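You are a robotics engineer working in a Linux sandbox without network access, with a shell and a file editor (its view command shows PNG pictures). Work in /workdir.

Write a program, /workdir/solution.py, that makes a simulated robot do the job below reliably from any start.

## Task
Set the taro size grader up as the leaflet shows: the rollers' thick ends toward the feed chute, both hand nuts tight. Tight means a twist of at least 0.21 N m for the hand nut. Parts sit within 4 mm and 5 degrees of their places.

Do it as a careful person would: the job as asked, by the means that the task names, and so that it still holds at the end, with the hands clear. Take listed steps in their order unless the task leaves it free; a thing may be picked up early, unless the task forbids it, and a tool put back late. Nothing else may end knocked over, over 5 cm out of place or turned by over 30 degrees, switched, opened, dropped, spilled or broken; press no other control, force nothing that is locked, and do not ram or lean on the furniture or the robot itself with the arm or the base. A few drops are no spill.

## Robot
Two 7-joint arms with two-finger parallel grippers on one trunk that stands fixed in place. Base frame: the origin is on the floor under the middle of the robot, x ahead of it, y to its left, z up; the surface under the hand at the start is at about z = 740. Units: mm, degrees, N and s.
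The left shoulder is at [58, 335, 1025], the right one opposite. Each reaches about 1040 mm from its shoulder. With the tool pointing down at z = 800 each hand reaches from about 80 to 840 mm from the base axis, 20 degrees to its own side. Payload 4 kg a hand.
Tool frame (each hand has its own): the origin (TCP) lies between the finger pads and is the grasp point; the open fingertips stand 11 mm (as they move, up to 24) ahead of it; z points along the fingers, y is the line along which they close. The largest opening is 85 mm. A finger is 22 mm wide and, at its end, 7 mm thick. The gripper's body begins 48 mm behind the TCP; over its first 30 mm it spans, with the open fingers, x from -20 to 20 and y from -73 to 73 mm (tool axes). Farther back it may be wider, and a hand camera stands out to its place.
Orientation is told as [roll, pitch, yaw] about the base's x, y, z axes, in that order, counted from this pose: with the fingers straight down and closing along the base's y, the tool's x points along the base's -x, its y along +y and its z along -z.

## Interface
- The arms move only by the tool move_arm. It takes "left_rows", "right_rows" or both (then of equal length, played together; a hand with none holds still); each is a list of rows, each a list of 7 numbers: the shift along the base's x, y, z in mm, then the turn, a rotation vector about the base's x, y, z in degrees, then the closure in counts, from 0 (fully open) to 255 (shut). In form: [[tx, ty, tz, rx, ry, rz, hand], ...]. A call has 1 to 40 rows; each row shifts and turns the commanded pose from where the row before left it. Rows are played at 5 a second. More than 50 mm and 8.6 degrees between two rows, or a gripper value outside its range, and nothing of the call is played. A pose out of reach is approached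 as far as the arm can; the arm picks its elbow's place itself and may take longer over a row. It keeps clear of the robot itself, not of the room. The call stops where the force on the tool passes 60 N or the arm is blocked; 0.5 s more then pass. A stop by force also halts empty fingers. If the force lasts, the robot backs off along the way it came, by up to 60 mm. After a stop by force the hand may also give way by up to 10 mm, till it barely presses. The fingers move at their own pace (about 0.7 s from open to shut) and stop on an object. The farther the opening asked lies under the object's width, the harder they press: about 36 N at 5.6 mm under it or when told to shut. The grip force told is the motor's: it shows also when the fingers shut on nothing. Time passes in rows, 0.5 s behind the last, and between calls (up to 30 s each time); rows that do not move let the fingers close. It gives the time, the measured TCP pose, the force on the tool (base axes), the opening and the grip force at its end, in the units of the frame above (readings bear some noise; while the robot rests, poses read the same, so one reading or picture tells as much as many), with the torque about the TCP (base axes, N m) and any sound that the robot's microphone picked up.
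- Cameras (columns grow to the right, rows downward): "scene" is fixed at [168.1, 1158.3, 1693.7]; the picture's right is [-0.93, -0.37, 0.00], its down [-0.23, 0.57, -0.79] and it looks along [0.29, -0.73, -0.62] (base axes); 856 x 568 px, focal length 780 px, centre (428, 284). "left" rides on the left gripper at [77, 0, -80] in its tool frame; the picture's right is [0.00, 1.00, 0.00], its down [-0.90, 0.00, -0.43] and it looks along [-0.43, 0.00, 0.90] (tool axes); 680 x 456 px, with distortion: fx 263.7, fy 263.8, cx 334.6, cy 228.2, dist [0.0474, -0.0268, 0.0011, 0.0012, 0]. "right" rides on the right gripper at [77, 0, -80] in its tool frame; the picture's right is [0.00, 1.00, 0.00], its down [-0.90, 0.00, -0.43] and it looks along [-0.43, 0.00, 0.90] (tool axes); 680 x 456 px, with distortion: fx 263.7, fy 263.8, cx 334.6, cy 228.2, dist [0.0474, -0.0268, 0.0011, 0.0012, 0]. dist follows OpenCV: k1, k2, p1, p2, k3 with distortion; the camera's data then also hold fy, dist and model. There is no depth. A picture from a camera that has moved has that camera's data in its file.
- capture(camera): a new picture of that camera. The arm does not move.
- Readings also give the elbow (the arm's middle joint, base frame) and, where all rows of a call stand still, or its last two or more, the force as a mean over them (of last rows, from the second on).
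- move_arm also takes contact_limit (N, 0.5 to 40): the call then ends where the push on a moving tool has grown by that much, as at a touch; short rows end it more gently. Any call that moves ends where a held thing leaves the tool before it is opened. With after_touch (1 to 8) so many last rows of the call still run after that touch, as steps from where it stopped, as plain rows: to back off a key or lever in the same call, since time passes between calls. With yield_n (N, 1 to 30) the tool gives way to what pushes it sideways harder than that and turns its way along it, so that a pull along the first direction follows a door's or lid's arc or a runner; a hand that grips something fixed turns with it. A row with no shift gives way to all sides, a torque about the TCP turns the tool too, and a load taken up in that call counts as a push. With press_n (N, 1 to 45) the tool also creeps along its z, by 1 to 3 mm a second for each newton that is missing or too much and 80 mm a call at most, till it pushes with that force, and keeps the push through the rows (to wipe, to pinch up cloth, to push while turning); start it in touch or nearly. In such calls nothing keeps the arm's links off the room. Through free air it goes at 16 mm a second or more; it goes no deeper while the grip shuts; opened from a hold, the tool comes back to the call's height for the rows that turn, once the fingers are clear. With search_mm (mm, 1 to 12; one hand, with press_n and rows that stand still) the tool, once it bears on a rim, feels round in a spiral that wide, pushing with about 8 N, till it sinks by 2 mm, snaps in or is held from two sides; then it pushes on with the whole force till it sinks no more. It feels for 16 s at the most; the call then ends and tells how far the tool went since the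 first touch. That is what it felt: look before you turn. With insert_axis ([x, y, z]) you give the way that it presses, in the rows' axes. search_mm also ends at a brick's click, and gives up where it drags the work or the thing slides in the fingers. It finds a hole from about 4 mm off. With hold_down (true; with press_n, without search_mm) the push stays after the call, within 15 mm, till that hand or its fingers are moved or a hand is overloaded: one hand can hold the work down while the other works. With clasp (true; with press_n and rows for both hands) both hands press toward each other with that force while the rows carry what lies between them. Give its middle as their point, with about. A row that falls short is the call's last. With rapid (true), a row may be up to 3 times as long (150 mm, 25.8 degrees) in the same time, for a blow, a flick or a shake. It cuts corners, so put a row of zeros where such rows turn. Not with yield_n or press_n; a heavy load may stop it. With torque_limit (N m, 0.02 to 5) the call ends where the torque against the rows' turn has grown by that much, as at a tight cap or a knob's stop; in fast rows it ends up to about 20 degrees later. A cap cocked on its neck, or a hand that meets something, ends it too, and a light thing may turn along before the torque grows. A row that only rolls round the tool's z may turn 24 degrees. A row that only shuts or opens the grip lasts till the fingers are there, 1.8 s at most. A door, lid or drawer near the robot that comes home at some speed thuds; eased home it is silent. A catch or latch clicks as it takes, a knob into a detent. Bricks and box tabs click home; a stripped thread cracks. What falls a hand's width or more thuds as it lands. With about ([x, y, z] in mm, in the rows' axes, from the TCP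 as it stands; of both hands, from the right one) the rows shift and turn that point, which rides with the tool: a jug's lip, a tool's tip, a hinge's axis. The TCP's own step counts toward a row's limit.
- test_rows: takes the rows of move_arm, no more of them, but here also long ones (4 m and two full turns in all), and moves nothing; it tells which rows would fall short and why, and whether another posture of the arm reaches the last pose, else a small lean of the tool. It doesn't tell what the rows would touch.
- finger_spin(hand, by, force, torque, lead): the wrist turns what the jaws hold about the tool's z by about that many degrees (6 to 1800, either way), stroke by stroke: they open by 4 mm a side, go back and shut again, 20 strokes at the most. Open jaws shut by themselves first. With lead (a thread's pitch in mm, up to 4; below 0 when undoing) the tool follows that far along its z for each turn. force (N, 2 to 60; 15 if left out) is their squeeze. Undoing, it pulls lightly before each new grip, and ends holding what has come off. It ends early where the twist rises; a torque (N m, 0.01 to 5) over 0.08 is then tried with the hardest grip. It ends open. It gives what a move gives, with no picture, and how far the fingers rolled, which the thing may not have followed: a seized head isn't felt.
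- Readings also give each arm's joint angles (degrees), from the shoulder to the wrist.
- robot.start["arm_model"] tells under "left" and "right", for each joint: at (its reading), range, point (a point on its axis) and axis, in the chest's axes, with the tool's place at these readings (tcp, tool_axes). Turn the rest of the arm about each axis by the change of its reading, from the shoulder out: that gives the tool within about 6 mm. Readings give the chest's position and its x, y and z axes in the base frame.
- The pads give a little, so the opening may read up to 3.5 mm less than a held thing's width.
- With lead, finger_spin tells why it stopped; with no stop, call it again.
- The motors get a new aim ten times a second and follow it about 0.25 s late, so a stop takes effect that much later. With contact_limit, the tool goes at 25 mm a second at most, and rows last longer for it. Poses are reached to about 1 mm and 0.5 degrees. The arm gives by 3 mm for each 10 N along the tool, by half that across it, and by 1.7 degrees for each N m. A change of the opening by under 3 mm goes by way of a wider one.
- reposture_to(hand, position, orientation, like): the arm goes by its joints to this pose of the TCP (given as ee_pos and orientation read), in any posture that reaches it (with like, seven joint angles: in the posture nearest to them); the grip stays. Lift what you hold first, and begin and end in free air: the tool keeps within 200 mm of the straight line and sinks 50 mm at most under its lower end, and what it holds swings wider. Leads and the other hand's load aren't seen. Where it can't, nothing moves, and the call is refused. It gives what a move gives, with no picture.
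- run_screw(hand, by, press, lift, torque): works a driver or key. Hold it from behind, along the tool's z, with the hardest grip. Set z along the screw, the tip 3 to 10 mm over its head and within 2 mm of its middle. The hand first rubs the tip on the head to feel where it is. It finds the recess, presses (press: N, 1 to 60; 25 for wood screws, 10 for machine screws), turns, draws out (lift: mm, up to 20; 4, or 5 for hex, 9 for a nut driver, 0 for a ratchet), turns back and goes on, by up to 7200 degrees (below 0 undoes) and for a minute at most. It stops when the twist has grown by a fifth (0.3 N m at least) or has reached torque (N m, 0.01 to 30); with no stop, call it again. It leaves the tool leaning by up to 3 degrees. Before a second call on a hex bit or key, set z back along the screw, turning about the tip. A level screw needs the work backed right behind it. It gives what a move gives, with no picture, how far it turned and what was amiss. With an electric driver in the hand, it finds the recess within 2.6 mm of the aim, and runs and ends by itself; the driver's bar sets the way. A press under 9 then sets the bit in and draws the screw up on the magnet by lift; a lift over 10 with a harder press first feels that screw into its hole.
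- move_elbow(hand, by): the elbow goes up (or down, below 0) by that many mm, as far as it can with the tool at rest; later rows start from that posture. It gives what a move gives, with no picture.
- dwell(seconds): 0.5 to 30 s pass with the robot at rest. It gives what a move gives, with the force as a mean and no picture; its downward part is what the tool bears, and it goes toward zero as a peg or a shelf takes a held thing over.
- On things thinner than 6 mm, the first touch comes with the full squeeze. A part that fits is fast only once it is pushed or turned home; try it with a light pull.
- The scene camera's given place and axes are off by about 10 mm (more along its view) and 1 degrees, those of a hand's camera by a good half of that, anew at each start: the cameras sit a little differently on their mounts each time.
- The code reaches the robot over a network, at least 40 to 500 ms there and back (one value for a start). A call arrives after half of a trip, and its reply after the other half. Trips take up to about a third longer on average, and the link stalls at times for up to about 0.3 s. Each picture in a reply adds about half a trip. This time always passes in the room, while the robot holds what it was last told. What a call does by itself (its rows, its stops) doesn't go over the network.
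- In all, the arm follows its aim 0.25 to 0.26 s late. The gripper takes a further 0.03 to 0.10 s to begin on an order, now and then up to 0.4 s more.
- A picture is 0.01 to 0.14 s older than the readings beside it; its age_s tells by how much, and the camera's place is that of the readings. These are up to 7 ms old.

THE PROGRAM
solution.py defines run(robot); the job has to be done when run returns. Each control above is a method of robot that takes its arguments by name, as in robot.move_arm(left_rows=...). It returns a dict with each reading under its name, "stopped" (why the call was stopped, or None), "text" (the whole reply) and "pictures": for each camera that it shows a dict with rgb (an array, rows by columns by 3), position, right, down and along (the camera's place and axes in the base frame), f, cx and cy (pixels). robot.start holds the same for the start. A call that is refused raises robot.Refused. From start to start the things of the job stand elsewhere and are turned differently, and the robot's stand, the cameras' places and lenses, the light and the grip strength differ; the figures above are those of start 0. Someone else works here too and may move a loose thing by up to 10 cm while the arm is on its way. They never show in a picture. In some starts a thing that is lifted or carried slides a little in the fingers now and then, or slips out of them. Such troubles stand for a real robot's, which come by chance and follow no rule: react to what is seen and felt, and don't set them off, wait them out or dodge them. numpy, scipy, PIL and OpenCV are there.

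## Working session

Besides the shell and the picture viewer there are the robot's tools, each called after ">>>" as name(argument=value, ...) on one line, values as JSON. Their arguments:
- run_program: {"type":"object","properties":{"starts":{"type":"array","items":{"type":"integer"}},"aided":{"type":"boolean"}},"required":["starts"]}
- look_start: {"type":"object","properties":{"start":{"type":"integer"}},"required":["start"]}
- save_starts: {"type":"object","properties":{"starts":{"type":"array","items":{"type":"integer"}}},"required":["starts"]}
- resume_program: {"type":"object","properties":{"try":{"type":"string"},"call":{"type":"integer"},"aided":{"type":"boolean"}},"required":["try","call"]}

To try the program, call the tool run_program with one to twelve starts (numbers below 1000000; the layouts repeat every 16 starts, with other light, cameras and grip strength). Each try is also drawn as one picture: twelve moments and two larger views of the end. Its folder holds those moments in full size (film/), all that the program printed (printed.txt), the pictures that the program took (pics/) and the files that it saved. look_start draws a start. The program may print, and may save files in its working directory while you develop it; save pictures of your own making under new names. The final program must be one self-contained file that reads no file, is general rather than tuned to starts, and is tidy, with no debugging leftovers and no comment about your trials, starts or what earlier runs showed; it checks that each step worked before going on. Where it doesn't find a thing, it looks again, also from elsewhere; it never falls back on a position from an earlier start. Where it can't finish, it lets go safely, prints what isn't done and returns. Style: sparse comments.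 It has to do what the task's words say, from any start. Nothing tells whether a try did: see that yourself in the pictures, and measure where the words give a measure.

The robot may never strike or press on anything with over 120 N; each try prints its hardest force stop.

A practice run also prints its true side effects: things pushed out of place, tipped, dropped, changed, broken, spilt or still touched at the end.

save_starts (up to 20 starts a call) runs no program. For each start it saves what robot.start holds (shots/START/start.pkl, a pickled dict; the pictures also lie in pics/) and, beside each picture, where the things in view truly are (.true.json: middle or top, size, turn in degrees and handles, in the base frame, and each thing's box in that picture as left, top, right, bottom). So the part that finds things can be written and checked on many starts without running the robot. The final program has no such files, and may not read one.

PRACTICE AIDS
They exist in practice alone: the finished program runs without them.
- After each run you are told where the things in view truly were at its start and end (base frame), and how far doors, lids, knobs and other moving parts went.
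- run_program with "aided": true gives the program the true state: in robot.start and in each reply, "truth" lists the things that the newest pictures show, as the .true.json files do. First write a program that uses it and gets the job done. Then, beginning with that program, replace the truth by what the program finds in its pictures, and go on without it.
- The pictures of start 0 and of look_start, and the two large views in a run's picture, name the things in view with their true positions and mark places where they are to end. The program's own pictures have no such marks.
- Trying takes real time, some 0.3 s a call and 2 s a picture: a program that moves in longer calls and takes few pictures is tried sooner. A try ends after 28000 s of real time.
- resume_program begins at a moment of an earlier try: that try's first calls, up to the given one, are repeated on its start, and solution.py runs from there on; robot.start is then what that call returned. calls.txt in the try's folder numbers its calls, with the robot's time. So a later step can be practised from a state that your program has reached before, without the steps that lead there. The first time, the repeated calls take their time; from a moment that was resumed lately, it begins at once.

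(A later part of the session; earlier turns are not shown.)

```bash
cd /workdir; cat src/h_plan.py
```

```text
# ---------------------------------------------------------------- planning

Move = namedtuple("Move", "arm grasp source target")
ABOVE_LOOSE_THINGS = TABLE + 64
OPEN_AIR, WIDE_BERTH = 12.0, 18.0


def cheapest(options, extra):
    """The option with the least cost, of (cost, option) pairs whose extra cost is dear to work out."""
    best = (np.inf, None)
    for cost, option in sorted(options, key=lambda pair: pair[0]):
        if cost >= best[0]:
            break
        best = min(best, (cost + extra(option), option), key=lambda pair: pair[0])
    return best


def points_down(pose, grasp, least=0.55):
    return pose[2, :3] @ grasp.tool[:3, 2] < -least


def onward_grasps(kind, k):
    """Grasps, one for each direction, that take a part from its k-th stand to a better one."""
    found, stand = {}, kind.stands[k]
    for grasp in sorted(kind.grasps + kind.rescues, key=lambda g: g.cost):
        direction, hand = tuple(grasp.tool[:3, :3].round(2).flat), hand_model(grasp.opening)
        if (direction not in found and points_down(stand, grasp, 0.68)
                and any(points_down(other, grasp, 0.68) for other in kind.stands[:k])
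                and carry(stand @ grasp.taking, hand.corners)[:, 2].min() > 1
                and gap(hand, grasp.taking, [(kind.model, SAME)], 2) >= 2):
            found[direction] = grasp
    return found.values()


def let_go_opening(grasp):
    return round(grasp.width + 7)


class Hand:
    """A gripper, with the load (model, pose in the tool's frame) that it may hold, among obstacles."""

    def __init__(self, arm, obstacles, *openings, load=None):
        self.arm, self.obstacles, self.load = arm, obstacles + arm.neighbour, load
        self.bodies = [(hand_model(width), SAME) for width in set(map(round, openings))] + ([load] if load else [])

    def bottom(self, T):
        return min(carry(T @ grip, model.corners)[:, 2].min() for model, grip in self.bodies)

    def room(self, T, enough=OPEN_AIR):
        posture = self.arm.posture(T)
        links = np.vstack([along_line(posture.elbow, posture.wrist, 30), along_line(posture.wrist, T[:3, 3], 30)[:3]])
        for model, pose in self.obstacles:
            enough = min(enough, model.clearance(carry(inv(pose), links), 120) - 55)
        for model, grip in self.bodies:
            enough = gap(model, T @ grip, self.obstacles, enough)
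        return enough

    def in_the_open(self, T):
        return self.bottom(T) > ABOVE_LOOSE_THINGS and self.room(T) >= OPEN_AIR

    def way_out(self, T, direction, least=30):
        """The first pose on a straight line from T that is in the open."""
        for distance in np.arange(least, 240, 10):
            out = self.arm.within_reach(moved(T, direction * distance))
            if self.in_the_open(out):
                return out
        return None

    def crowding(self, T, out, least):
        """What it costs to go from T to out; infinite with less room than least."""
        room = OPEN_AIR
        for pose in [T] + glide(T, out, step=16)[:-1]:
            room = self.room(pose, room)
            if room < least:
                return np.inf
        return ((OPEN_AIR - room) / 6) ** 2

    def route(self, goal):
        """A path that clears everything, and carries a load no higher than it must."""
        usual = [(0, 100, 200)] if self.load else [(0,), (100,), (200,)]
        for berth, bows in itertools.product((WIDE_BERTH, OPEN_AIR), usual + [(300, -80)]):
            options = list(filter(None, (self.path(goal, bow, berth) for bow in bows)))
            if options:
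                return min(options, key=lambda path: sum(self.bottom(T) - TABLE - 30 for T in path))
        self.arm.unreached.append(goal)
        raise Setback("no clear way for the hand")

    def path(self, goal, bow, berth):
        """A glide that swings toward the robot by bow and rises over what is in the way."""
        arm, start = self.arm, self.arm.aim
        ends = [(self.room(T, berth), T[:3, 3]) for T in (start, goal)]
        line = [start] + arm.sweep(start, goal)
        share = np.linspace(0, 1, len(line))
        line = [moved(T, -X * bow * np.sin(np.pi * s)) for T, s in zip(line, share)]
        line = [start] + [T for a, b in zip(line, line[1:]) for T in glide(a, b, step=30)]

        def raised(T, z):
            return arm.within_reach(moved(T, (0, 0, z - T[2, 3])))

        def clear(T, spare=1):
            margin = min(berth, *(room + norm(T[:3, 3] - end) / 6 for room, end in ends)) - spare
            return arm.posture(T).span > SHORTEST_SPAN - 10 and self.room(T, berth) >= margin

        heights = []
        for k, T in enumerate(line):
            z = T[2, 3] + ABOVE_LOOSE_THINGS - self.bottom(T)
            heights.append(z if self.load and 0 < k < len(line) - 1 else max(z, T[2, 3]))
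        heights = np.array(heights)
        while heights.max() < TABLE + 460:
            profile = np.minimum(np.maximum.accumulate(heights), np.maximum.accumulate(heights[::-1])[::-1])
            steps = np.cumsum([0] + [norm((a - b)[:2, 3]) + 4 for a, b in zip(line, line[1:])])
            profile = (profile - 1.5 * abs(steps[:, None] - steps)).max(1)
            poses = [raised(T, z) for T, z in zip(line, profile)]
            blocked = [k for k, T in enumerate(poses) if not clear(T) or not clear(glide(poses[max(k - 1, 0)], T, step=16)[0])]
            if not blocked:
                path = [T for a, b in zip([start] + poses, poses + [goal]) for T in glide(a, b, step=36)]
                return path if all(clear(T, 4) for T in path) else None
            for k in blocked:
                heights[k] = profile[k] + 15
                while heights[k] < TABLE + 460 and not clear(raised(line[k], heights[k])):
                    heights[k] += 15
                heights[max(k - 1, 0)] = max(heights[max(k - 1, 0)], heights[k] - 20)
        return None


def viewpoint(arm, scene, centre, distance, earlier):
    """A pose from which the hand's camera sees a point, and from another side than in the earlier views."""
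    hand, options = Hand(arm, scene.obstacles(), 85), []
    sides = [unit(view.pose()[:3, 3] - centre) for view in earlier]
    for yaw, tilt, extra in itertools.product(range(0, 360, 30), (25, 10, -10), (0, 50)):
        T = arm.within_reach(pointing(centre, yaw) @ turn(Y, -tilt) @ at(-25, 0, -distance - extra))
        eye = (T @ CAMERA_MOUNT)[:3, 3]
        apart = min((angle_between(eye - centre, side) for side in sides), default=45)
        cost = arm.strain(T) / 2 + abs(arm.posture(T).roll - arm.roll) / 120 + extra / 60 + max(45 - apart, 0) / 8
        options.append((cost, (T, eye)))

    def hindrance(option):
        T, eye = option
        if not hand.in_the_open(T):
            return np.inf
        hidden = any(model.hides(carry(inv(pose), centre[None] + 8 * Z), carry(inv(pose), eye))[0]
                     for model, pose in scene.sights)
        return 5 * hidden + arm.misgivings(T)

    best = cheapest(options, hindrance)[1]
    return best and best[0]


class Planner:
    """Chooses arm and grasp for one part, and a place to change them if no single one will do."""

    def __init__(self, scene, arms, part, obstacles=None):
        self.scene, self.arms, self.part = scene, arms, part
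        self.obstacles = scene.obstacles(part) if obstacles is None else obstacles
        self.known = {}

    @cached_property
    def up(self):
        return self.scene.way_up(self.part)

    def crowding(self, arm, grasp, pose, taking, lift=Z):
        opening, tool = (grasp.opening, pose @ grasp.taking) if taking else (let_go_opening(grasp), pose @ grasp.tool)
        key = (arm.hand, opening, taking, (tool.round(1) + 0.0).tobytes())
            self.known[key] = np.inf
            empty = Hand(arm, self.obstacles + [(self.part.model, pose)] * taking, opening)
            shut = Hand(arm, self.obstacles, grasp.width)
            loaded = Hand(arm, self.obstacles, grasp.width, load=(self.part.model, inv(grasp.tool)))
            least = self.part.finger_room - 0.5 * (not taking)
            if min(empty.bottom(tool), shut.bottom(tool)) > TABLE + 0.8 and empty.room(tool) >= least:
                back, up = empty.way_out(tool, -tool[:3, 2]), loaded.way_out(tool, lift)
                if back is not None and up is not None and arm.strain(up) < np.inf:
                    self.known[key] = (empty.crowding(tool, back, least) + shut.crowding(moved(tool, 4 * lift), up, 1) / 4
                                       + (angle_between(up[:3, 2], tool[:3, 2]) / 2) ** 2
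                                       + arm.misgivings(back if taking else up))

    def can_put(self, arm, grasp, target):
        tool = target @ grasp.tool
        hand = Hand(arm, self.obstacles, grasp.width)
        return (hand.room(tool) > -2 and hand.bottom(tool) > TABLE - 2
                and angle_between(arm.within_reach(tool)[:3, 2], tool[:3, 2]) < 2.5)

    def sources(self, arm, grasp):
        """The ways in which the arm can reach the part with this grasp."""
        poses = [self.part.pose @ alike for alike in self.part.kind.alike]
        options = [(arm.strain(pose @ grasp.taking, 50), pose) for pose in poses if points_down(pose, grasp)]
        return [(cost + self.part.reluctance(arm, grasp), pose) for cost, pose in options if cost < np.inf]

    def seatings(self):
        upright = [g for g in self.part.kind.grasps if self.part.kind is not NUT or g.tool[2, 2] < -0.999]
        options = [(grasp.cost + arm.strain(self.part.goal @ grasp.tool, 30), Move(arm, grasp, None, self.part.goal))
                   for arm in self.arms for grasp in upright]
        return [option for option in options if option[0] < np.inf]

    def direct(self):
        options = [(cost + more, move._replace(source=pose)) for cost, move in self.seatings()
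                   for more, pose in self.sources(move.arm, move.grasp)]

        def extra(move):
            cost = self.crowding(move.arm, move.grasp, move.target, False)
            return cost if cost == np.inf else cost + self.crowding(move.arm, move.grasp, move.source, True, self.up)

        return cheapest(options, extra)

    def best_few(self, options, taking, count):
        found = []
        for cost, move in sorted(options, key=lambda pair: pair[0]):
            if len(found) >= count and cost > found[count - 1][0]:
                break
            pose = move.source if taking else move.target
            tool = pose @ move.grasp.taking
            if not any(move.arm is other.arm and norm(tool - same) < 0.01 for _, other, same in found):
                cost += self.crowding(move.arm, move.grasp, pose, taking, self.up if taking else Z)
                if cost < np.inf:
                    found = sorted(found + [(cost, move, tool)], key=lambda entry: entry[0])
        return [entry[:2] for entry in found[:count]]

    def takings(self, count=5, stand=None):
        """The best ways to take the part; with a stand, those from which it can be set down so."""
        kind = self.part.kind
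        grasps = [grasp for grasp in kind.grasps + kind.rescues if stand is None or points_down(stand, grasp, 0.68)]
        return [pair for arm in self.arms for pair in self.best_few(
            [(grasp.cost + cost, Move(arm, grasp, pose, None)) for grasp in grasps
             for cost, pose in self.sources(arm, grasp)], True, count)]

    def puttings(self, count=5):
        """The best ways to hold the part in its seat."""
        return self.best_few(self.seatings(), False, count)

    def hindrances(self, movable):
        """The fewest of the movable parts that have to go before this one can be taken and seated."""
        def among(obstacles):
            return Planner(self.scene, self.arms, self.part, obstacles)

        alone = {other: among([(other.model, other.pose)]) for other in movable if other is not self.part}
        bare = among([o for o in self.obstacles if not any(o[1] is other.pose for other in alone)])
        found = []
        for taking, moves in ((True, bare.takings()), (False, bare.puttings())):
            found += min(([other for other, planner in alone.items() if np.inf == planner.crowding(
                m.arm, m.grasp, m.source if taking else m.target, taking, self.up if taking else Z)] for _, m in moves),
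                key=len, default=[])
        return found + self.scene.in_seat_of(self.part)

    def free_places(self):
        """Bare spots on the bench in front of the robot, the handiest first."""
        scene, model = self.scene, self.part.model
        spots = level(np.mgrid[280:640:35, -420:460:35].reshape(2, -1).T, TABLE)
        local = carry(inv(scene.grader), spots)[:, :2]
        border = model.radius + 30
        spots = spots[((local > scene.limits[0] + border) & (local < scene.limits[1] - border)).all(1)]
        detour = norm(spots - self.part.pose[:3, 3], axis=1) + 1.5 * norm(spots - self.part.goal[:3, 3], axis=1)
        narrow = min(model.high[:2] - model.low[:2]) / 2 + 30
        return [(cost / 400, spot) for cost, spot in sorted(zip(detour, spots.tolist()))
                if min(m.clearance(carry(inv(T), np.array([spot]) + 8 * Z), narrow) for m, T in self.obstacles) >= narrow]

    def place_between(self, firsts, lasts, rest):
        """The best of the first moves to a bare spot from which one of the last grasps can take the part."""
        def strained(moves, pose):
            options = [(cost + m.arm.strain(pose @ m.grasp.tool, 50), m._replace(target=pose))
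                       for cost, m in moves if points_down(pose, m.grasp)]
            return min(options, key=lambda pair: pair[0], default=(np.inf if moves else 0.0, None))

        def extra(moves):
            first, last = moves
            if gap(self.part.model, first.target, self.obstacles, 30) < 30:
                return np.inf
            return (self.crowding(first.arm, first.grasp, first.target, False)
                    + (self.crowding(last.arm, last.grasp, last.target, True) if last else 0))

        best, tried = (np.inf, None), 0
        spins = self.part.kind.alike[::1 + len(self.part.kind.alike) // 9]
        for cost, spot in self.free_places():
            options = []
            for pose in (at(*spot, yaw) @ rest for yaw in range(0, 360, 30)):
                first = strained(firsts, pose)
                last = min((strained(lasts, pose @ alike) for alike in spins), key=lambda pair: pair[0])
                options.append((cost + first[0] + last[0], (first[1], last[1])))
            found = cheapest([option for option in options if option[0] < best[0]], extra)
            if found[0] < best[0]:
                best = (found[0], found[1][0])
            tried += 1 if best[1] else 0.1
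            if tried > 12:
                break
        return best

    def staged(self):
        """A move to a bare spot, upright if it can be, and else part of the way there."""
        kind = self.part.kind
        upright = max((self.part.pose @ alike)[2, 2] for alike in kind.alike) > 0.8
        for k, stand in enumerate(kind.stands[:1 if upright else None]):
            firsts = self.takings(stand=stand)
            if firsts:
                lasts = [(g.cost, Move(arm, g, None, None)) for g in onward_grasps(kind, k) for arm in self.arms]
                move = self.place_between(firsts, lasts if k else self.puttings(8), stand)[1]
                if move:
                    return move
        return None

    def put_aside(self, arm, grasp):
        """A bare spot for a part that is held."""
        for stand in self.part.kind.stands:
            move = self.place_between([(0, Move(arm, grasp, None, None))], [], stand)[1]
            if move:
                return move.target
        raise Setback("there is nowhere to put it")
```

```bash
cd /workdir; cat src/i_job.py
```

```text
# ---------------------------------------------------------------- the job

TIGHT, PITCH = 0.38, 1.25
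MOST_SETBACKS, MOST_DEAD_ENDS = 12, 3


def check(stopped):
    if stopped:
        raise Setback(stopped)


class Job:
    def __init__(self, robot):
        self.robot = robot
        self.arms = [Arm(robot, hand) for hand in HANDS]
        for arm, other in zip(self.arms, self.arms[::-1]):
            arm.neighbour = other.body()
        self.scene, self.busy = None, self.arms[0]
        self.held = self.grasp = None
        self.dead_ends = 0

    # moving and looking

    def planner(self, part, obstacles=None):
        return Planner(self.scene, self.arms, part, obstacles)

    def hand(self, arm, opening=None):
        load = (self.held.model, inv(self.grasp.tool)) if self.held and arm is self.busy else None
        return Hand(arm, self.scene.obstacles(self.held), arm.opening, opening or arm.opening, load=load)

    def go(self, arm, goal, opening=None):
        """Moves one hand, once the other is out of the way."""
        if goal is None:
            raise Setback("there is no room for the hand")
        if arm is not self.busy:
            self.travel(self.busy, self.busy.parking)
        self.busy = arm
        self.travel(arm, goal, opening)

    def travel(self, arm, goal, opening=None):
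        poses = self.hand(arm, opening).route(goal) if self.scene else arm.sweep(arm.aim, goal)
        stopped = arm.travel(poses, opening, most_turn=45 if arm.side < 0 else 100)
        if stopped == FELL_SHORT:
            arm.unreached.append(goal)
        check(stopped)

    def withdraw(self, direction, least=30, cramped=False):
        """Moves the hand carefully out into the open."""
        arm = self.busy
        out = self.hand(arm).way_out(arm.aim, direction, least)
        out = arm.within_reach(moved(arm.aim, direction * least)) if out is None else out
        poses = glide(arm.aim, out, step=12, turn_step=3)
        felt = len(poses) if cramped else 1
        check(arm.play(poses[:felt], rest=0, contact_limit=15) or arm.play(poses[felt:]))

    def look_from(self, arm, pose):
        self.go(arm, arm.within_reach(pose), 85)
        return arm.look()

    def look_at(self, arm, centre, distance, earlier):
        """Adds a view of a point to the earlier ones, if the hand can get to see it."""
        pose = viewpoint(arm, self.scene, centre, distance, earlier[-5:])
        return earlier if pose is None else earlier + [self.look_from(arm, pose)]

    def survey(self, shift):
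        """Finds the grader, corrects both cameras' mounts on it, and finds all else."""
        views, close, self.scene = [], [], None
        for arm in self.arms[::-1]:
            arm.mount[:] = 0
            self.travel(arm, moved(arm.aim, Z * max(arm.parking[2, 3] - arm.aim[2, 3], 0)))
            self.travel(arm, arm.parking)
        for arm in self.arms:
            views.append(self.look_from(arm, pointing((400, arm.side * 350, 1040), 180, (0, -10))))
            for x, y, z in ((680, 330, 1060), (540, 60, 1080)):
                close.append(self.look_from(arm, pointing((x - shift, arm.side * (y - shift), z), 180, (0, -25))))
            grader = find_grader(close[-2:]) if arm is self.arms[0] else grader
            if grader is None:
                raise Setback("the grader is not to be seen")
            for y, yaw, lean in ((-40, 90, 12), (120, 0, 5), (200, -90, 8), (330, 0, 0)):
                close.append(self.look_from(arm, grader @ pointing((-50, arm.side * y, 225), 180 + arm.side * yaw, (0, -lean))))
            views.append(self.look_from(arm, pointing((380, arm.side * 60, 1030), 180, (0, -10))))
        grader = fit(GRADER, grader, close, reaches=(10, 10, 6, 4, 2.5), calibrate=True).pose
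        own = {arm.hand: fit(GRADER, grader, [v for v in close if v.mount is arm.mount], reaches=(2.5, 2, 2), calibrate=True)
               for arm in self.arms}
        scene = Scene({hand: found.pose for hand, found in own.items()})
        trace('grader', untwist(scene.grader), [a.mount for a in self.arms], [(untwist(f.pose), f.match) for f in own.values()])
        if min(found.match for found in own.values()) < 0.5 or not scene.find_surroundings(views + close):
            raise Setback("the grader and its leaflet are not seen clearly")
        scene.search(views + close)
        self.scene = scene

    def look_round(self, part):
        """Looks for a part from several sides of where it last was, then all over the bench."""
        scene, last, part.sought = self.scene, part.centre(), True
        corner, size = scene.limits[0], scene.limits[1] - scene.limits[0]
        bench = carry(scene.grader, level(corner + size * np.mgrid[0.2:0.6:2j, 0.13:0.87:4j].reshape(2, -1).T, 0))
        views = []
        for spot in [last, last] + sorted(bench, key=lambda point: norm(point - last)):
            arm = min(self.arms, key=lambda a: norm(a.shoulder - spot) - 100 * (a is self.busy))
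            for _ in range(3):
                views = self.look_at(arm, np.r_[spot[:2], TABLE + 30], 210, views)
            scene.search(views[-6:], spot)
            if part.pose is not None:
                return

    def look_closely(self, part):
        """Checks from two sides that a fitted part sits in its place."""
        arm, centre = self.busy, part.centre()
        views = [arm.look()] if norm(arm.pose[:3, 3] - centre) < 100 + part.model.radius else []
        for _ in range(2 - len(views)):
            views = self.look_at(arm, centre, 70 + 0.4 * part.model.radius, views)
        part.fitted = self.scene.verify(part, views)

    def inspect(self, parts):
        """Looks the fitted parts over from above, and closely at any that seem out of place."""
        views = []
        for y in (-140, 30, 200):
            views = self.look_at(self.busy, carry(self.scene.grader, np.array([-20, y, 100])), 170, views)
        for part in parts:
            seen = self.scene.rate(part, part.pose, views, SEATED, FINE)
            if seen.score < 0.4 or part.shift_to(seen.pose) > 3.5:
                self.look_closely(part)
        return all(part.fitted for part in parts)

    # handling a part

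    def grip(self, part, move):
        arm, grasp, part.pose = move.arm, move.grasp, move.source
        tool = part.pose @ grasp.taking
        self.go(arm, Hand(arm, self.scene.obstacles(), grasp.opening).way_out(tool, -tool[:3, 2], 45), grasp.opening)
        if not self.scene.confirm(part, arm.look()):
            raise Surprise("things are not where they were")
        tool = part.pose @ grasp.taking
        near = tool @ at(z=-32)
        check(arm.feel(near) or arm.settle(near, 1.5 * part.kind.play))
        stopped = arm.feel(tool, step=3)
        trace('at grasp', untwist(inv(tool) @ arm.pose))
        if stopped and norm((arm.pose - tool)[:3, 3]) > 3:
            part.lose()
            raise Setback(stopped)
        arm.settle(tool, 1.5 * part.kind.play)
        miss = untwist(inv(tool) @ arm.pose)
        arm.play([], opening=0, rest=3)
        trace('closed', arm.opening, arm.force, miss)
        if not arm.holds(grasp.width):
            part.lose()
            arm.play([], opening=grasp.opening, rest=3)
            raise Setback("the fingers did not close on it")
        self.held, self.grasp = part, grasp._replace(tool=grasp.tool @ twist(miss * (1, 0, 1, 0, 1, 0)))
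        part.fitted = False

    def check_grip(self):
        if not self.busy.holds(self.grasp.width):
            raise Setback("it has left the fingers")

    def check_hold(self, view):
        """Measures how the part sits in the fingers. Gives how far it has slid; None if that is not to be seen."""
        arm, part = self.busy, self.held
        part.pose = arm.pose @ inv(self.grasp.tool)
        pose = self.scene.in_hand(part, view, arm.pose @ at(z=fingertip(self.grasp.width) - 10))
        if pose is None:
            return None
        slid, part.pose, self.grasp = part.shift_to(pose), pose, self.grasp._replace(tool=inv(pose) @ arm.pose)
        return slid

    def hover(self, target):
        """Carries the part to above its target. Gives a view of it there; None if it does not show the part."""
        arm = self.busy
        for _ in range(3):
            if not self.planner(self.held).can_put(arm, self.grasp, target):
                raise Setback("it has slid too far in the fingers")
            self.go(arm, self.hand(arm).way_out(target @ self.grasp.tool, Z))
            self.check_grip()
            view = arm.look()
            slid = self.check_hold(view)
            if slid is None or slid < 5:
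                break
        return None if slid is None else view

    def set_down(self, target):
        arm, part = self.busy, self.held
        self.hover(target)
        tool = target @ self.grasp.tool
        if not arm.feel(moved(tool, 5 * Z), limit=4):
            check(arm.press(2.5, tool[2, 3]))
        self.check_grip()
        self.let_go(target)
        if part.lies_flat():
            self.scene.confirm(part, arm.look())
        else:
            part.lose()

    def seat(self):
        """Lowers the held part into its place, and lets it feel its way in where it catches."""
        arm, part = self.busy, self.held
        depth = 9.5 if part.kind is NUT else 2.5
        for _ in range(3):
            view = self.hover(part.goal)
            if view is None:
                raise Setback("it is not in the fingers as it was")
            target = self.scene.seat(part, arm.hand, view)
            tool = target @ self.grasp.tool
            over, floor = moved(tool, Z * (part.kind.entry + 3)), tool[2, 3]
            if over[2, 3] < arm.aim[2, 3] - 30:
                check(arm.settle(moved(tool, Z * (arm.aim[2, 3] - floor)), 1.2))
            check(arm.feel(over) or arm.settle(over, part.kind.play, 1.2 * part.model.radius))
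            trace('over', (arm.pose - over)[:3, 3], untwist(inv(over) @ arm.pose)[3:], arm.force)
            check(arm.press(2.5, floor))
            trace('down', (arm.pose - tool)[:3, 3], untwist(inv(tool) @ arm.pose)[3:], arm.force, self.robot.last[arm.hand + '_torque'])
            if arm.pose[2, 3] > floor + depth:
                if part.kind in (BAR, NUT) and arm.pose[2, 3] > floor + part.kind.entry - 6:
                    arm.play([], rest=3, press_n=6, search_mm=5, insert_axis=[0, 0, -1])
                    check(arm.press(2.5, floor))
                else:
                    check(arm.press(3, floor, yield_n=1))
                trace('yielded', (arm.pose - tool)[:3, 3], untwist(inv(tool) @ arm.pose)[3:], arm.force, self.robot.last[arm.hand + '_torque'])
            self.check_grip()
            if arm.pose[2, 3] < floor + depth:
                return target
            self.withdraw(Z, 10)
        raise Setback("it does not go in")

    def tighten(self, target):
        """Spins the nut down until the twist is reached, and tries that twist once more."""
        arm, part, axis = self.busy, self.held, target[:3, 3]
        part.pose, self.held = target, None
        centred = pointing(np.r_[axis[:2], arm.pose[2, 3]], yaw_and_lean(arm.pose)[0])
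        if norm(untwist(inv(centred) @ arm.pose)) > 2.5:
            arm.play([], opening=42, rest=3)
            check(arm.feel(centred) or arm.settle(centred, 0.8))
        reached = 0
        for _ in range(7):
            reply = arm.read(self.robot.finger_spin(hand=arm.hand, by=90 if reached else 720, torque=TIGHT, lead=PITCH))
            arm.closure = closure_for(arm.opening)
            trace('spin', (arm.pose - target @ self.grasp.tool)[:3, 3], arm.opening, arm.force, arm.roll)
            if reply["stopped"] and "torque asked" not in reply["stopped"]:
                break
            reached = reached + 1 if reply["stopped"] else 0
            if reached == 2:
                return
        part.lose()
        raise Setback("the nut does not tighten")

    def let_go(self, target=None):
        arm, part, self.held = self.busy, self.held, None
        arm.play([], opening=max(let_go_opening(self.grasp), arm.opening), rest=3)
        trace('opened', arm.opening, arm.force)
        if part:
            part.pose = target
        self.withdraw(-arm.pose[:3, 2], 45)

    def carry_out(self, part, move):
        on_stud = part.kind is NUT and norm((part.pose - part.goal)[:2, 3]) < 4 and part.shift_to(part.goal) < 10
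        way_up, cramped = self.scene.way_up(part), not part.lies_flat()
        self.grip(part, move)
        if not on_stud:
            self.withdraw(way_up, cramped=cramped)
            self.check_grip()
            trace('lifted', move.arm.opening, move.arm.force, self.robot.last[move.arm.hand + '_torque'])
        if move.target is not part.goal and not on_stud:
            return self.set_down(move.target)
        target = self.scene.goal_for(part, move.arm.hand) if on_stud else self.seat()
        if part.kind is NUT:
            self.tighten(target)
        part.fitted = True
        self.let_go(target)
        self.look_closely(part)

    def clear_hands(self):
        """After a setback: sets down what is still held, and gets the hand into the open."""
        arm, part = self.busy, self.held
        if part:
            arm.play([], rest=3)
            part.pose = arm.pose @ inv(self.grasp.tool)
            if not arm.holds(self.grasp.width):
                self.held = None
                part.lose()
                self.withdraw(Z, 60)
        if self.held:
            try:
                self.withdraw(Z, 10)
                self.check_hold(arm.look())
                self.set_down(self.planner(part).put_aside(arm, self.grasp))
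            except Setback:
                if self.held and arm.holds(self.grasp.width):
                    arm.feel(moved(arm.aim, Z * (TABLE - self.hand(arm).bottom(arm.aim))), limit=4)
                    part.pose = arm.pose @ inv(self.grasp.tool)
                    self.let_go(part.pose)
                    part.lose()
                raise
        elif not self.hand(arm).in_the_open(arm.aim):
            self.withdraw(-arm.pose[:3, 2])
        if arm.flipped:
            check(arm.play([arm.within_reach(moved(arm.aim, Z * max(1120 - arm.aim[2, 3], 0)))]))
            arm.unwind()

    # the steps

    def share_out(self, first, second):
        """Gives each of two like parts the seat that it gets to more easily."""
        totals = []
        for _ in range(2):
            first.pose, second.pose = second.pose, first.pose
            totals.append(sum(min(self.planner(part).direct()[0], 30) + 100 * (norm((part.pose - other.goal)[:3, 3]) < 40)
                              for part, other in ((first, second), (second, first))))
        if totals[0] < totals[1]:
            first.pose, second.pose = second.pose, first.pose

    def options(self, step):
        """Yields parts, each with a move that brings the step on or with None; the most urgent first."""
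        scene, waiting = self.scene, [part for part in step if not part.fitted]
        known = [part for part in scene.parts if part.pose is not None]
        movable = [part for part in known if not part.fitted or part in step and part.kind is not NUT]

        def aside(parts):
            return ((part, self.planner(part).staged()) for part in parts)

        def shut_in(part):
            after = [(p.model, p.goal if p in step else p.pose) for p in known if p is not part]
            return not self.planner(part, after + scene.fixtures()).takings(1)

        if len(waiting) == len(step):
            yield from aside(part for part in movable if part not in step and shut_in(part))
        if len(waiting) == 2 and waiting[0].kind is waiting[1].kind:
            self.share_out(*waiting)
        fallen = [part for part in waiting if not part.lies_flat()]
        for group in (fallen, [part for part in waiting if part not in fallen]):
            ready = [part for part in group if not scene.in_seat_of(part)]
            yield from ((part, self.planner(part).direct()[1]) for part in ready)
            yield from aside(part for part in group if part in fallen or part in ready and self.planner(part).puttings(1))
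            for part in group:
                yield from aside(self.planner(part).hindrances(movable))

    def next_move(self, step):
        for part, move in self.options(step):
            if move:
                return part, move
        for part in step:
            if not part.fitted:
                part.lose()
                part.finger_room = max(part.finger_room - 0.75, 0.6)
        raise DeadEnd("no grasp reaches it")

    def advance(self, step):
        """Does the next piece of a step. Tells whether the step is done."""
        if all(part.fitted for part in step):
            return self.inspect(step)
        for part in self.scene.missing():
            if part.pose is None and (part in step or not part.sought):
                self.look_round(part)
            if part.pose is None and part in step:
                raise DeadEnd(f"the {part.kind.name} is not to be seen")
        part, move = self.next_move(step)
        trace('PLAN', part.kind.name, move.arm.hand, 'seat' if move.target is part.goal else 'stage', fmt(move.source @ move.grasp.tool), '->', fmt(move.target @ move.grasp.tool), move.grasp.opening)
        try:
            self.carry_out(part, move)
        except Setback as setback:
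            part.failed += [(move.arm.hand, move.grasp.tool)] * (not isinstance(setback, Surprise))
            raise
        return False

    def attempt(self, action, *arguments):
        try:
            return action(*arguments)
        except (Setback, self.robot.Refused) as setback:
            trace('SETBACK', setback)
            self.robot.capture(camera='scene')
            print("setback:", str(setback).split(";")[0])
            self.dead_ends += isinstance(setback, DeadEnd)
            return False

    def do_step(self, step):
        self.dead_ends = 0
        for _ in range(3 * len(step) + MOST_SETBACKS):
            if self.attempt(lambda: self.clear_hands() or self.advance(step)):
                return True
            if self.dead_ends > MOST_DEAD_ENDS:
                break
        return False

    def park(self):
        self.clear_hands()
        self.travel(self.busy, self.busy.parking)
        return True

    def work(self):
        """Gives what is left undone."""
        for shift in (0, 50, -40):
            if self.scene is None:
                self.attempt(self.survey, shift)
        if self.scene is None:
            return ["everything, since the grader was not found"]
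        if all(self.do_step(step) for step in self.scene.steps[FIRST_STEP:]):
            self.attempt(self.inspect, self.scene.parts)
        any(self.attempt(self.park) for _ in range(4))
        return [part.kind.name for part in self.scene.parts if not part.fitted]
```

```bash
cd /workdir; cat src/c_vision.py src/d_search.py
```

```text
# ---------------------------------------------------------------- pictures

CAMERA_MOUNT = at(76.9, 0, -80) @ turn(Y, -25.47) @ turn(Z, 90)
MOUNT_SPREAD = np.array([5, 5, 8, 0.6, 0.6, 0.6, 0.001])
CANVAS = (760, 500)
HUES = {"red": (-2, 17), "orange": (24, 11), "yellow": (49, 15), "green": (125, 50), "blue": (222, 28)}


def ramp(value, low, high):
    return np.clip((value - low) / (high - low), 0, 1)


def camera_pose(picture):
    T = np.eye(4)
    axes = np.array([picture["right"], picture["down"], picture["along"]]).T
    T[:3, :3] = Rotation.from_matrix(axes).as_matrix()
    T[:3, 3] = picture["position"]
    return T


class View:
    """An undistorted, white-balanced picture from a hand camera."""

    def __init__(self, picture, mount, opening):
        self.mount, self.opening = mount, opening
        self.nominal = camera_pose(picture)
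        self.tool = self.nominal @ inv(CAMERA_MOUNT)
        self.focal = picture["f"]
        self.middle = np.array(CANVAS) / 2
        lens = np.array([[picture["f"], 0, picture["cx"] - 0.5],
                         [0, picture.get("fy", picture["f"]), picture["cy"] - 0.5], [0, 0, 1]])
        ideal = np.array([[self.focal, 0, self.middle[0]], [0, self.focal, self.middle[1]], [0, 0, 1]])
        u, v = cv2.initUndistortRectifyMap(lens, np.array(picture.get("dist", [0.0] * 5)), None, ideal,
                                           CANVAS, cv2.CV_32FC1)
        height, width = picture["rgb"].shape[:2]
        self.inside = (u > 2) & (u < width - 3) & (v > 2) & (v < height - 3)
        self.pixels = cv2.remap(picture["rgb"], u, v, cv2.INTER_CUBIC, borderMode=cv2.BORDER_REPLICATE)
        some = self.pixels[self.inside][::11].astype(float)
        plain = some[(some.max(1) > 60) & (some.max(1) < 250) & (np.ptp(some, axis=1) < 0.4 * some.max(1))]
        plain = plain[plain.sum(1) >= np.median(plain.sum(1))] if len(plain) > 50 else np.full((1, 3), 150.0)
        self.gains = np.diag(1 / np.median(plain, axis=0))
        self.layers, self.cleared_for = {}, None

    @property
    def rgb(self):
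        return cv2.transform(self.pixels.astype(np.float32), self.gains)

    def pose(self, mount=None):
        return self.nominal @ twist(self.mount if mount is None else mount)

    def project(self, points, mount=None):
        mount = self.mount if mount is None else mount
        c = carry(inv(self.pose(mount)), points)
        uv = self.focal * (1 + mount[6]) * c[..., :2] / np.maximum(c[..., 2:], 1.0) + self.middle
        return np.where(c[..., 2:] > 1, uv, -1e4)

    def on_plane(self, uv, z):
        T = self.pose()
        ray = T[:3, :3] @ np.r_[(uv - self.middle) / (self.focal * (1 + self.mount[6])), 1]
        return T[:3, 3] + ray * (z - T[2, 3]) / min(ray[2], -1e-3)

    def flatten(self, image, plane, size):
        """The image as it lies on a plane; the plane's x and y axes are one pixel long."""
        focal = self.focal * (1 + self.mount[6])
        lens = np.array([[focal, 0, self.middle[0]], [0, focal, self.middle[1]], [0, 0, 1]])
        homography = lens @ (inv(self.pose()) @ plane)[:3, [0, 1, 3]]
        ahead = homography[2, 0] * np.arange(size[0]) + homography[2, 1] * np.arange(size[1])[:, None] > -homography[2, 2]
        flags = cv2.INTER_LINEAR | cv2.WARP_INVERSE_MAP
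        return (cv2.warpPerspective(np.asarray(image, np.float32), homography, size, flags=flags).T * ahead.T).T

    def unhidden(self, blockers):
        """Where neither the hand nor one of the blockers is in the picture."""
        mask = sum((self.silhouette(model.solids, pose) for model, pose in blockers), np.zeros_like(self.clear()))
        return (cv2.dilate(mask, np.ones((3, 3))) == 0) * self.clear()

    def rays(self, pixels):
        return unit(np.c_[pixels - self.middle, np.full(len(pixels), self.focal)]) @ self.pose()[:3, :3].T

    def relief(self, things, colour):
        """For each pixel, the height at which it meets one of the things; out of sight if that has this colour."""
        grid = np.mgrid[1:CANVAS[1]:4, 1:CANVAS[0]:4]
        eye, rays = self.pose()[:3, 3], self.rays(grid[::-1].reshape(2, -1).T + 0.5)
        heights = np.full(len(rays), TABLE)
        for model, pose in things:
            near = np.flatnonzero(norm(np.cross(rays, carry(pose, model.centre) - eye), axis=1) < model.radius)
            depth = np.min([s.depth(carry(inv(pose), eye), rays[near] @ pose[:3, :3]) for s in model.shell], axis=0)
            near, depth = near[depth < np.inf], depth[depth < np.inf]
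            heights[near] = np.maximum(heights[near], eye[2] + depth * rays[near, 2] * (model.colour_name != colour))
        return cv2.resize(heights.reshape(grid.shape[1:]), CANVAS, interpolation=cv2.INTER_NEAREST)

    def silhouette(self, solids, pose):
        mask = np.zeros(CANVAS[::-1], np.uint8)
        camera = self.pose()
        for solid in solids:
            corners = carry(pose, solid.corners)
            depth = (corners - camera[:3, 3]) @ camera[:3, 2] - 10
            front, back = depth > 0, depth <= 0
            if front.any():
                share = (depth[front, None] / (depth[front, None] - depth[None, back]))[..., None]
                cut = corners[front, None] * (1 - share) + corners[None, back] * share
                uv = self.project(np.vstack([corners[front], cut.reshape(-1, 3)]))
                cv2.fillConvexPoly(mask, cv2.convexHull(np.round(uv * 8).astype(np.int32)), 1, shift=3)
        return mask

    def clear(self):
        """Where the picture shows the scene and not the hand itself."""
        if self.cleared_for is None or abs(self.cleared_for - self.mount).max() > 0.3:
            hand = self.silhouette(fingers(self.opening), self.tool)
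            margin = 7 if self.mount.any() else 41
            self.layers["clear"] = (self.inside & (cv2.dilate(hand, np.ones((margin, margin))) == 0)).astype(np.uint8)
            self.cleared_for = self.mount.copy()
        return self.layers["clear"]

    def likeness(self, colour):
        """How much each pixel looks like a colour, from 0 to 1."""
        if colour not in self.layers:
            soft = cv2.GaussianBlur(self.rgb, (0, 0), 0.7)
            hue, saturation, value = cv2.split(cv2.cvtColor(soft, cv2.COLOR_RGB2HSV))
            if colour in HUES:
                centre, width = HUES[colour]
                layer = (ramp(abs(wrap(hue - centre)), width + 3, width - 3) * ramp(saturation, 0.22, 0.42)
                         * ramp(value, 0.04, 0.08))
            else:
                light = (value if colour == "black" else soft.min(2)) * self.inside
                small = cv2.resize(light, None, fx=0.25, fy=0.25, interpolation=cv2.INTER_AREA)
                ground = cv2.morphologyEx(small, cv2.MORPH_CLOSE, np.ones((17, 17)))
                ground = cv2.resize(cv2.blur(ground, (5, 5)), CANVAS) + 0.02
                if colour == "black":
                    layer = ramp(value / ground, 0.8, 0.45) * ramp(saturation, 0.45, 0.3)
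                elif colour == "ink":
                    layer = ramp(soft.min(2) / ground, 0.9, 0.4)
                else:
                    tint = cv2.GaussianBlur(np.log((abs(soft[..., 2]) + 0.02) / (abs(soft[..., 0]) + 0.02)), (0, 0), 1)
                    layer = np.maximum(ramp(tint, 0.025, 0.06), ramp(value, 0.55, 0.4)) * ramp(saturation, 0.3, 0.2)
            self.layers[colour] = np.round(layer * 255).astype(np.uint8)
        return self.layers[colour] * np.float32(1 / 255)


def sample(image, uv):
    uv = uv.astype(np.float32)
    grid = uv if uv.ndim == 3 else uv[:, None]
    values = cv2.remap(image, grid[..., 0], grid[..., 1], cv2.INTER_LINEAR)
    return values if uv.ndim == 3 else values[:, 0]


def visible_edges(view, model, pose, blockers=()):
    """The model's edge samples in sight: index, pixel, outward normal, and whether they bound a colour."""
    eye = view.pose()[:3, 3]
    local_eye = carry(inv(pose), eye)
    sight = unit(local_eye - model.points)
    first, second = (sight * model.first).sum(1), (sight * model.second).sum(1)
    rim = first * second < 0
    uv = view.project(carry(pose, model.points))
    wanted = np.where(model.painted, first > 0.25, rim | (~model.smooth & (first > 0)))
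    index = np.flatnonzero(wanted & (sample(view.clear(), uv) > 0))
    if len(index):
        index = index[~model.hides(model.points[index] + 0.5 * sight[index], local_eye)]
    for other, other_pose in blockers:
        if len(index):
            back = inv(other_pose)
            index = index[~other.hides(carry(back @ pose, model.points[index] + 2 * sight[index]), carry(back, eye))]
    if not len(index):
        return index, np.zeros((0, 2)), np.zeros((0, 2)), np.zeros(0, bool)
    points, uv, painted = model.points[index], uv[index], model.painted[index]
    tangent = view.project(carry(pose, points + 0.1 * model.along[index])) - uv
    outward = model.second[index] + model.first[index] * ~painted[:, None]
    outward = view.project(carry(pose, points + 0.1 * outward)) - uv
    normal = unit(tangent[:, ::-1] * (1, -1))
    normal *= np.where((normal * outward).sum(1) < 0, -1, 1)[:, None]
    bounds = model.colour[index] != ""
    if (bounds & ~painted).any():
        body = view.silhouette([s for s in model.solids if s.colour], pose)
        bounds &= painted | (rim[index] & (sample(body, uv + 2.5 * normal) == 0))
    return index, uv, normal, bounds


def find_edges(view, colours, uv, normal, bounds, reach):
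    """The offset along each normal to the likeliest edge in the picture, and that edge's strength."""
    steps = np.arange(-reach - 3, reach + 3.1, 0.5)
    line = uv[:, None] + normal[:, None] * steps[:, None]
    side, rgb = normal[:, None, ::-1] * (1, -1), view.rgb
    profile = sum(sample(rgb, line + k * side) for k in (-1, 0, 1)) / 3
    slope = norm(cv2.Sobel(cv2.GaussianBlur(profile, (5, 1), 1.0), -1, 1, 0, ksize=1), axis=2)
    score = np.minimum(slope, 0.15) + 0.1 * slope
    for colour in set(colours[bounds]):
        rows = bounds & (colours == colour)
        like = sample(view.likeness(colour), line[rows])
        step = np.roll(like, 5, 1) - np.roll(like, -5, 1)
        score[rows] *= np.clip(2 * step, 0.25 if reach < 4 else 0, 1)
    peak = (slope >= np.roll(slope, 1, 1)) & (slope > np.roll(slope, -1, 1)) & (abs(steps) <= reach)
    score *= peak & (sample(view.clear(), line) > 0)
    best = (score / (1 + (steps / reach) ** 2)).argmax(1).clip(1, len(steps) - 2)
    rows = np.arange(len(uv))
    before, top, after = (slope[rows, best + k] for k in (-1, 0, 1))
    offset = steps[best] + 0.25 * (after - before) / np.maximum(2 * top - before - after, 1e-6)
    return offset, np.where(score[rows, best] > 0.008, top, 0)


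Fit = namedtuple("Fit", "pose match weakest count closeness")
NEAR = 230.0
ON_TABLE = np.array([30, 30, 1e-3, 1e-4, 1e-4, 20])
FREE = np.array([15, 15, 15, 10, 10, 10.0])


def fit(model, pose, views, spread=ON_TABLE, reaches=(16, 10, 6, 4, 2.5, 2), blockers=(), axes=None,
        calibrate=False, tolerance=1.0, judged=None):
    """Moves a model onto the edges in the views, within a prior spread along the given axes.

    With calibrate, the views' camera mounts are corrected too.
    """
    axes = at(*carry(pose, model.centre)) if axes is None else axes
    mounts = list({id(v.mount): v.mount for v in views}.values()) if calibrate else []
    prior = np.concatenate([spread] + [MOUNT_SPREAD] * len(mounts))
    state = np.concatenate([np.zeros(6)] + mounts)
    slot = {id(m): slice(6 + 7 * k, 13 + 7 * k) for k, m in enumerate(mounts)}
    held_in_axes = inv(axes) @ pose

    def misses(values, view, points, normal, target):
        mount = values[slot[id(view.mount)]] if calibrate else None
        uv = view.project(carry(axes @ twist(values) @ held_in_axes, points), mount)
        return ((uv - target) * normal).sum(1)

    for reach in reaches:
        current, pairs, shares = axes @ twist(state) @ held_in_axes, [], []
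        for view in views:
            index, uv, normal, bounds = visible_edges(view, model, current, blockers)
            if reach > 5 and bounds.sum() > 10:
                index, uv, normal, bounds = index[bounds], uv[bounds], normal[bounds], bounds[bounds]
            if len(index):
                distance = np.median(norm(carry(current, model.points[index]) - view.pose()[:3, 3], axis=1))
                zoom = np.clip(NEAR / distance, 1, 2)
                offset, strength = find_edges(view, model.colour[index], uv, normal, bounds, round(2 * reach * zoom) / 2)
                weight = ramp(strength, 0.015, 0.15) * np.where(bounds, 1, 0.4)
                shares.append(np.full(len(index), min(1, 60 / len(index))))
                pairs.append((weight, (view, model.points[index], normal / zoom, uv + normal * offset[:, None])))
        if not pairs:
            return Fit(pose, 0.0, 0.0, 0, 0.0)
        weight = np.concatenate([w for w, _ in pairs])

        def errors(values):
            return np.concatenate([misses(values, *pair) for _, pair in pairs])

        error = errors(state)
        slope = np.array([errors(state + d) - error for d in np.diag(prior * 1e-3)]).T / (prior * 1e-3)
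        step = np.zeros(len(state))
        for scale in reach * np.array([0.6, 0.4, 0.3, 0.2, 0.2]):
            trust = weight * np.concatenate(shares) / (1 + ((error + slope @ step) / scale) ** 2) / (0.3 * reach) ** 2
            information = slope.T @ (slope * trust[:, None]) + np.diag(prior ** -2.0)
            step = -np.linalg.solve(information, slope.T @ (trust * error) + state / prior ** 2)
        state = state + step
        for mount in mounts:
            mount[:] = state[slot[id(mount)]]
    error = np.where(weight > 0.02, abs(errors(state)), np.inf)
    matched = error < tolerance
    support = [rows.T @ rows + np.diag(9 / (prior if judged is None else judged) ** 2) for rows in (slope[matched], slope)]
    weakest = np.linalg.eigvals(np.linalg.solve(support[1], support[0])).real.min()
    return Fit(axes @ twist(state) @ held_in_axes, matched.mean(), weakest, len(error), np.exp(-error ** 2).mean())


# ---------------------------------------------------------------- finding things

CELL = 3.0
MAP = (400, 560)
PRINTED = [(50, 72), (-50, 60), (-130, 65), (-175, 65), (115, 125), (15, 125), (35, 197), (65, 202)]
BLANK = [(-50, 20), (-150, 20), (150, 20), (-50, 125), (50, 153), (150, 100), (-150, 103), (88, 80), (12, 88)]


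def map_plane(origin, z):
    """The grid on which pictures are laid flat, square to the grader."""
    return origin @ at(-CELL * MAP[0] / 2 - 90, -CELL * MAP[1] / 2, z) @ np.diag([CELL, CELL, 1, 1])


def find_grader(views):
    """Tries the frame on pairs of colour patches that lie as far apart as its labels do."""
    guesses = []
    for view in views:
        patches = []
        for grade in GRADES:
            mask = ((view.likeness(grade) > 0.5) * view.clear()).astype(np.uint8)
            mask = cv2.morphologyEx(mask, cv2.MORPH_CLOSE, np.ones((7, 7)))
            for outline in cv2.findContours(mask, cv2.RETR_EXTERNAL, cv2.CHAIN_APPROX_SIMPLE)[0]:
                flat = np.array([view.on_plane(uv, TABLE + BAY_FLOOR)[:2] for uv in outline[:, 0]], np.float32)
                middle, size, _ = cv2.minAreaRect(flat)
                if 50 < max(size) < 85 and 8 < min(size) < 26:
                    patches.append((bay(grade), np.array(middle)))
        for (y0, first), (y1, second) in itertools.combinations(patches, 2):
            if y1 > y0 and abs(norm(second - first) - (y1 - y0)) < 15:
                pose = at(*first, TABLE, heading(second - first) - 90) @ at(-LABEL_ROW, -y0)
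                guesses.append((y1 - y0, pose))
    guesses.sort(key=lambda guess: -guess[0])
    fits = [fit(GRADER, pose, views, reaches=(10, 6, 4, 4), tolerance=3) for _, pose in guesses[:2]]
    best = max(fits, key=lambda f: f.match, default=None)
    return best.pose if best and best.match > 0.45 else None


def find_leaflet(views, grader):
    """Slides the leaflet's pattern of drawings and blanks about behind the grader."""
    spots = carry(CARD, np.c_[np.zeros(len(PRINTED + BLANK)), PRINTED + BLANK])
    signs = np.r_[np.full(len(PRINTED), 1 / len(PRINTED)), np.full(len(BLANK), -1 / len(BLANK))]
    shifts = level(np.mgrid[85:300:6, -400:400:8].reshape(2, -1).T, 0)
    layers = [(v, cv2.blur(v.likeness("ink"), (7, 7)), v.unhidden([(GRADER, grader)])) for v in views]
    guesses = []
    for yaw in range(-30, 31, 3):
        points = carry(grader, shifts[:, None] + carry(at(yaw=yaw), spots))
        ink, seen = 0.2, 0.5
        for view, layer, usable in layers:
            uv = view.project(points)
            weight = sample(usable, uv)
            ink, seen = ink + weight * sample(layer, uv), seen + weight
        scores = ink / seen @ signs
        guesses.append((scores.max(), grader @ at(*shifts[scores.argmax()], yaw)))
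    score, pose = max(guesses, key=lambda guess: guess[0])
    return fit(LEAFLET, pose, views, ON_TABLE, (6, 4, 3), [(GRADER, grader)]).pose if score > 0.4 else None


def find_bench(views, grader, blockers):
    """The bench's extent in the grader's frame, from the dark lines along its edges."""
    plane, total, seen = map_plane(grader, 0), 0, 0
    for view in views:
        weight = view.flatten(view.unhidden(blockers), plane, MAP)
        total, seen = total + weight * view.flatten(view.rgb.mean(2), plane, MAP), seen + weight
    light = np.ma.masked_where(seen < 0.9, total / np.maximum(seen, 0.9))
    limits = np.zeros((2, 2))
    for axis, side in itertools.product((0, 1), (0, 1)):
        order = slice(None, None, 2 * side - 1)
        lines = (light if axis else light.T)[order]
        place = (map_plane(np.eye(4), 0)[axis, 3] + CELL * np.arange(MAP[axis]))[order]
        middle = lines[:, lines.shape[1] // 4:lines.shape[1] * 5 // 6]
        fall = np.ma.median(middle[:-3] - middle[3:], axis=1).filled(0)
        fall *= (place[:-3] * (2 * side - 1) > 310) & (middle[3:].count(1) > 60)
        limits[side, axis] = place[1 + np.argmax(fall > 0.6 * fall.max())]
    return limits


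def colour_contrast(model, pose, views, blockers):
    """By how much the model's colour is commoner within its outline than just outside it."""
    sums, counts = np.zeros(2), np.zeros(2)
    for view in views:
        eye, like = view.pose()[:3, 3], view.likeness(model.colour_name)
        body = view.silhouette([s for s in model.solids if s.colour], pose)
        ring = cv2.dilate(body, np.ones((17, 17))) - cv2.dilate(body, np.ones((5, 5)))
        ring = ring * view.unhidden([(m, T) for m, T in blockers if m.colour_name == model.colour_name])
        rows, columns = np.nonzero(body * view.clear())
        pixels = np.c_[columns, rows][::1 + len(rows) // 300]
        corners = carry(pose, model.frame[::3])
        nearest = corners[norm(pixels[:, None] - view.project(corners), axis=2).argmin(1)]
        points = eye + view.rays(pixels) * (norm(nearest - eye, axis=1, keepdims=True) - min(model.high - model.low))
        for other, other_pose in blockers:
            free = ~other.hides(carry(inv(other_pose), points), carry(inv(other_pose), eye))
            pixels, points = pixels[free], points[free]
        sums += like[pixels[:, 1], pixels[:, 0]].sum(), (like * ring).sum()
        counts += len(pixels), ring.sum()
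    inside, outside = sums / np.maximum(counts, 1)
    return inside - outside


def footprints(model, rest, views, masks, origin, limits):
    """Poses at which the model, resting so, fills a patch of its colour; the likeliest first."""
    corners = carry(rest, np.vstack([s.corners for s in model.solids if s.colour]))
    low, high = corners[:, 2].min(), corners[:, 2].max()
    boxy = np.mean(np.minimum(corners[:, 2] - low, high - corners[:, 2]) < 1) > 0.4
    heights = [0.9 * low + 0.1 * high, 0.1 * low + 0.9 * high] if boxy else [(low + high) / 2]
    first = np.maximum((limits[0] - map_plane(np.eye(4), 0)[:2, 3]) // CELL, 0)
    size = tuple(int(n) for n in (limits[1] - limits[0]) // CELL)
    planes, total, seen = [map_plane(origin, z) @ at(*first) for z in heights], 0, 0
    for view, mask in zip(views, masks):
        weight = np.min([view.flatten(mask, plane, size) for plane in planes], axis=0)
        like = np.min([view.flatten(view.likeness(model.colour_name), plane, size) for plane in planes], axis=0)
        total, seen = total + weight * like, seen + weight
    evidence = ((total + 0.03) / (seen + 0.1)).astype(np.float32)
    half, scores = int(norm(corners[:, :2], axis=1).max() / CELL) + 6, []
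    yaws = np.arange(0, 360, min(500 / model.radius, 30))
    for yaw in yaws:
        shape = np.zeros((2 * half + 1, 2 * half + 1), np.uint8)
        outline = cv2.convexHull(np.round((carry(at(yaw=yaw), corners)[:, :2] / CELL + half) * 8).astype(np.int32))
        cv2.fillConvexPoly(shape, outline, 1, shift=3)
        core, ring = cv2.erode(shape, np.ones((2, 2))), cv2.dilate(shape, np.ones((7, 7))) - shape
        kernel = (core / core.sum() - ring / ring.sum()).astype(np.float32)
        scores.append(cv2.filter2D(evidence, -1, kernel, borderType=cv2.BORDER_CONSTANT))
    best, guesses = np.max(scores, axis=0), []
    while best.max() > 0.3 and len(guesses) < 4:
        row, column = np.unravel_index(best.argmax(), best.shape)
        x, y, _ = carry(map_plane(np.eye(4), 0), np.r_[first + (column, row), 0])
        guesses.append(origin @ at(x, y, 0, yaws[np.argmax([s[row, column] for s in scores])]) @ rest)
        shape = np.round(carry(inv(planes[0]) @ guesses[-1] @ inv(rest), corners)[:, :2]).astype(np.int32)
        cv2.fillConvexPoly(best, cv2.convexHull(shape), 0)
        cv2.circle(best, (int(column), int(row)), 8, 0, -1)
    return guesses


def colour_cloud(colour, views, blockers, plane, shape):
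    """For the cells above a plane, how much they look like the colour from all sides."""
    total, seen = np.zeros((2, *shape[::-1]), np.float32)
    for view in views:
        layers = np.dstack([view.likeness(colour), view.clear(), view.relief(blockers, colour)]).astype(np.float32)
        for k in range(shape[2]):
            like, clear, ground = cv2.split(view.flatten(layers, plane @ at(z=k), shape[:2]))
            weight = clear * (ground < (plane @ at(z=k))[2, 3])
            total[k] += weight * like
            seen[k] += weight
    return ((total / (seen + 0.5)) ** 3).T


def tumbled_poses(model, views, blockers, around):
    """Poses of any tilt and height at which the model fills a cloud of its colour; likely and level ones first."""
    cell, half = np.clip(min(model.high - model.low) / 4, 2.5, 5), 170 + model.radius
    plane = at(around[0] - half, around[1] - half, TABLE + 1) @ np.diag([cell, cell, cell, 1])
    shape = (int(2 * half / cell), int(2 * half / cell), int(220 / cell))
    cloud = colour_cloud(model.colour_name, views, blockers, plane, shape)
    cells, dice = np.argwhere(cloud > 0.2), np.random.default_rng(0)
    if len(cells) < 20:
        return []
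    points = dice.uniform(model.low - 12, model.high + 12, (4000, 3))
    distance = np.min([solid.distance(points) for solid in model.solids if solid.colour], axis=0)
    body, halo = (points[chosen][:60] - model.centre for chosen in (distance < 0, (distance > 5) & (distance < 12)))
    probes = np.vstack([body, halo]).T / cell
    signs = np.r_[np.full(len(body), 1 / len(body)), np.full(len(halo), -0.7 / len(halo))]

    def score(turns, places):
        filled = map_coordinates(cloud, (turns @ probes + places[..., None]).swapaxes(0, 1), order=1) @ signs
        return filled + 0.25 * ((turns[:, 2] ** 4).sum(1) - 1)

    turns = Rotation.from_quat(dice.normal(size=(20000, 4))).as_matrix()
    odds = cloud[tuple(cells.T)].astype(float) ** 2
    places = dice.choice(cells, len(turns), p=odds / odds.sum()) - turns @ body[0] / cell
    scores = score(turns, places)
    turns, places, scores = (values[np.argsort(-scores)[:200]] for values in (turns, places, scores))
    for size in np.geomspace(12, 1, 150):
        spin = dice.normal(size=places.shape) * size / np.sqrt((body ** 2).mean(0) @ (1 - np.eye(3))) / 2
        new = turns @ Rotation.from_rotvec(spin).as_matrix(), places + dice.normal(size=places.shape) * size / cell / 2
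        new += (score(*new),)
        improved = new[2] > scores
        for values, fresh in zip((turns, places, scores), new):
            values[improved] = fresh[improved]
    return [twist(np.r_[carry(plane, places[k]), Rotation.from_matrix(turns[k]).as_rotvec(degrees=True)])
            @ at(*-model.centre) for k in np.argsort(-scores) if scores[k] > 0.05]


def best_views(model, pose, views, blockers, count=3):
    """The views that show the most of a thing."""
    def shown(view):
        return len(visible_edges(view, model, pose, blockers)[0]) / norm(view.pose()[:3, 3] - pose[:3, 3])

    return sorted(views, key=shown)[-count:] if len(views) > count else views
```

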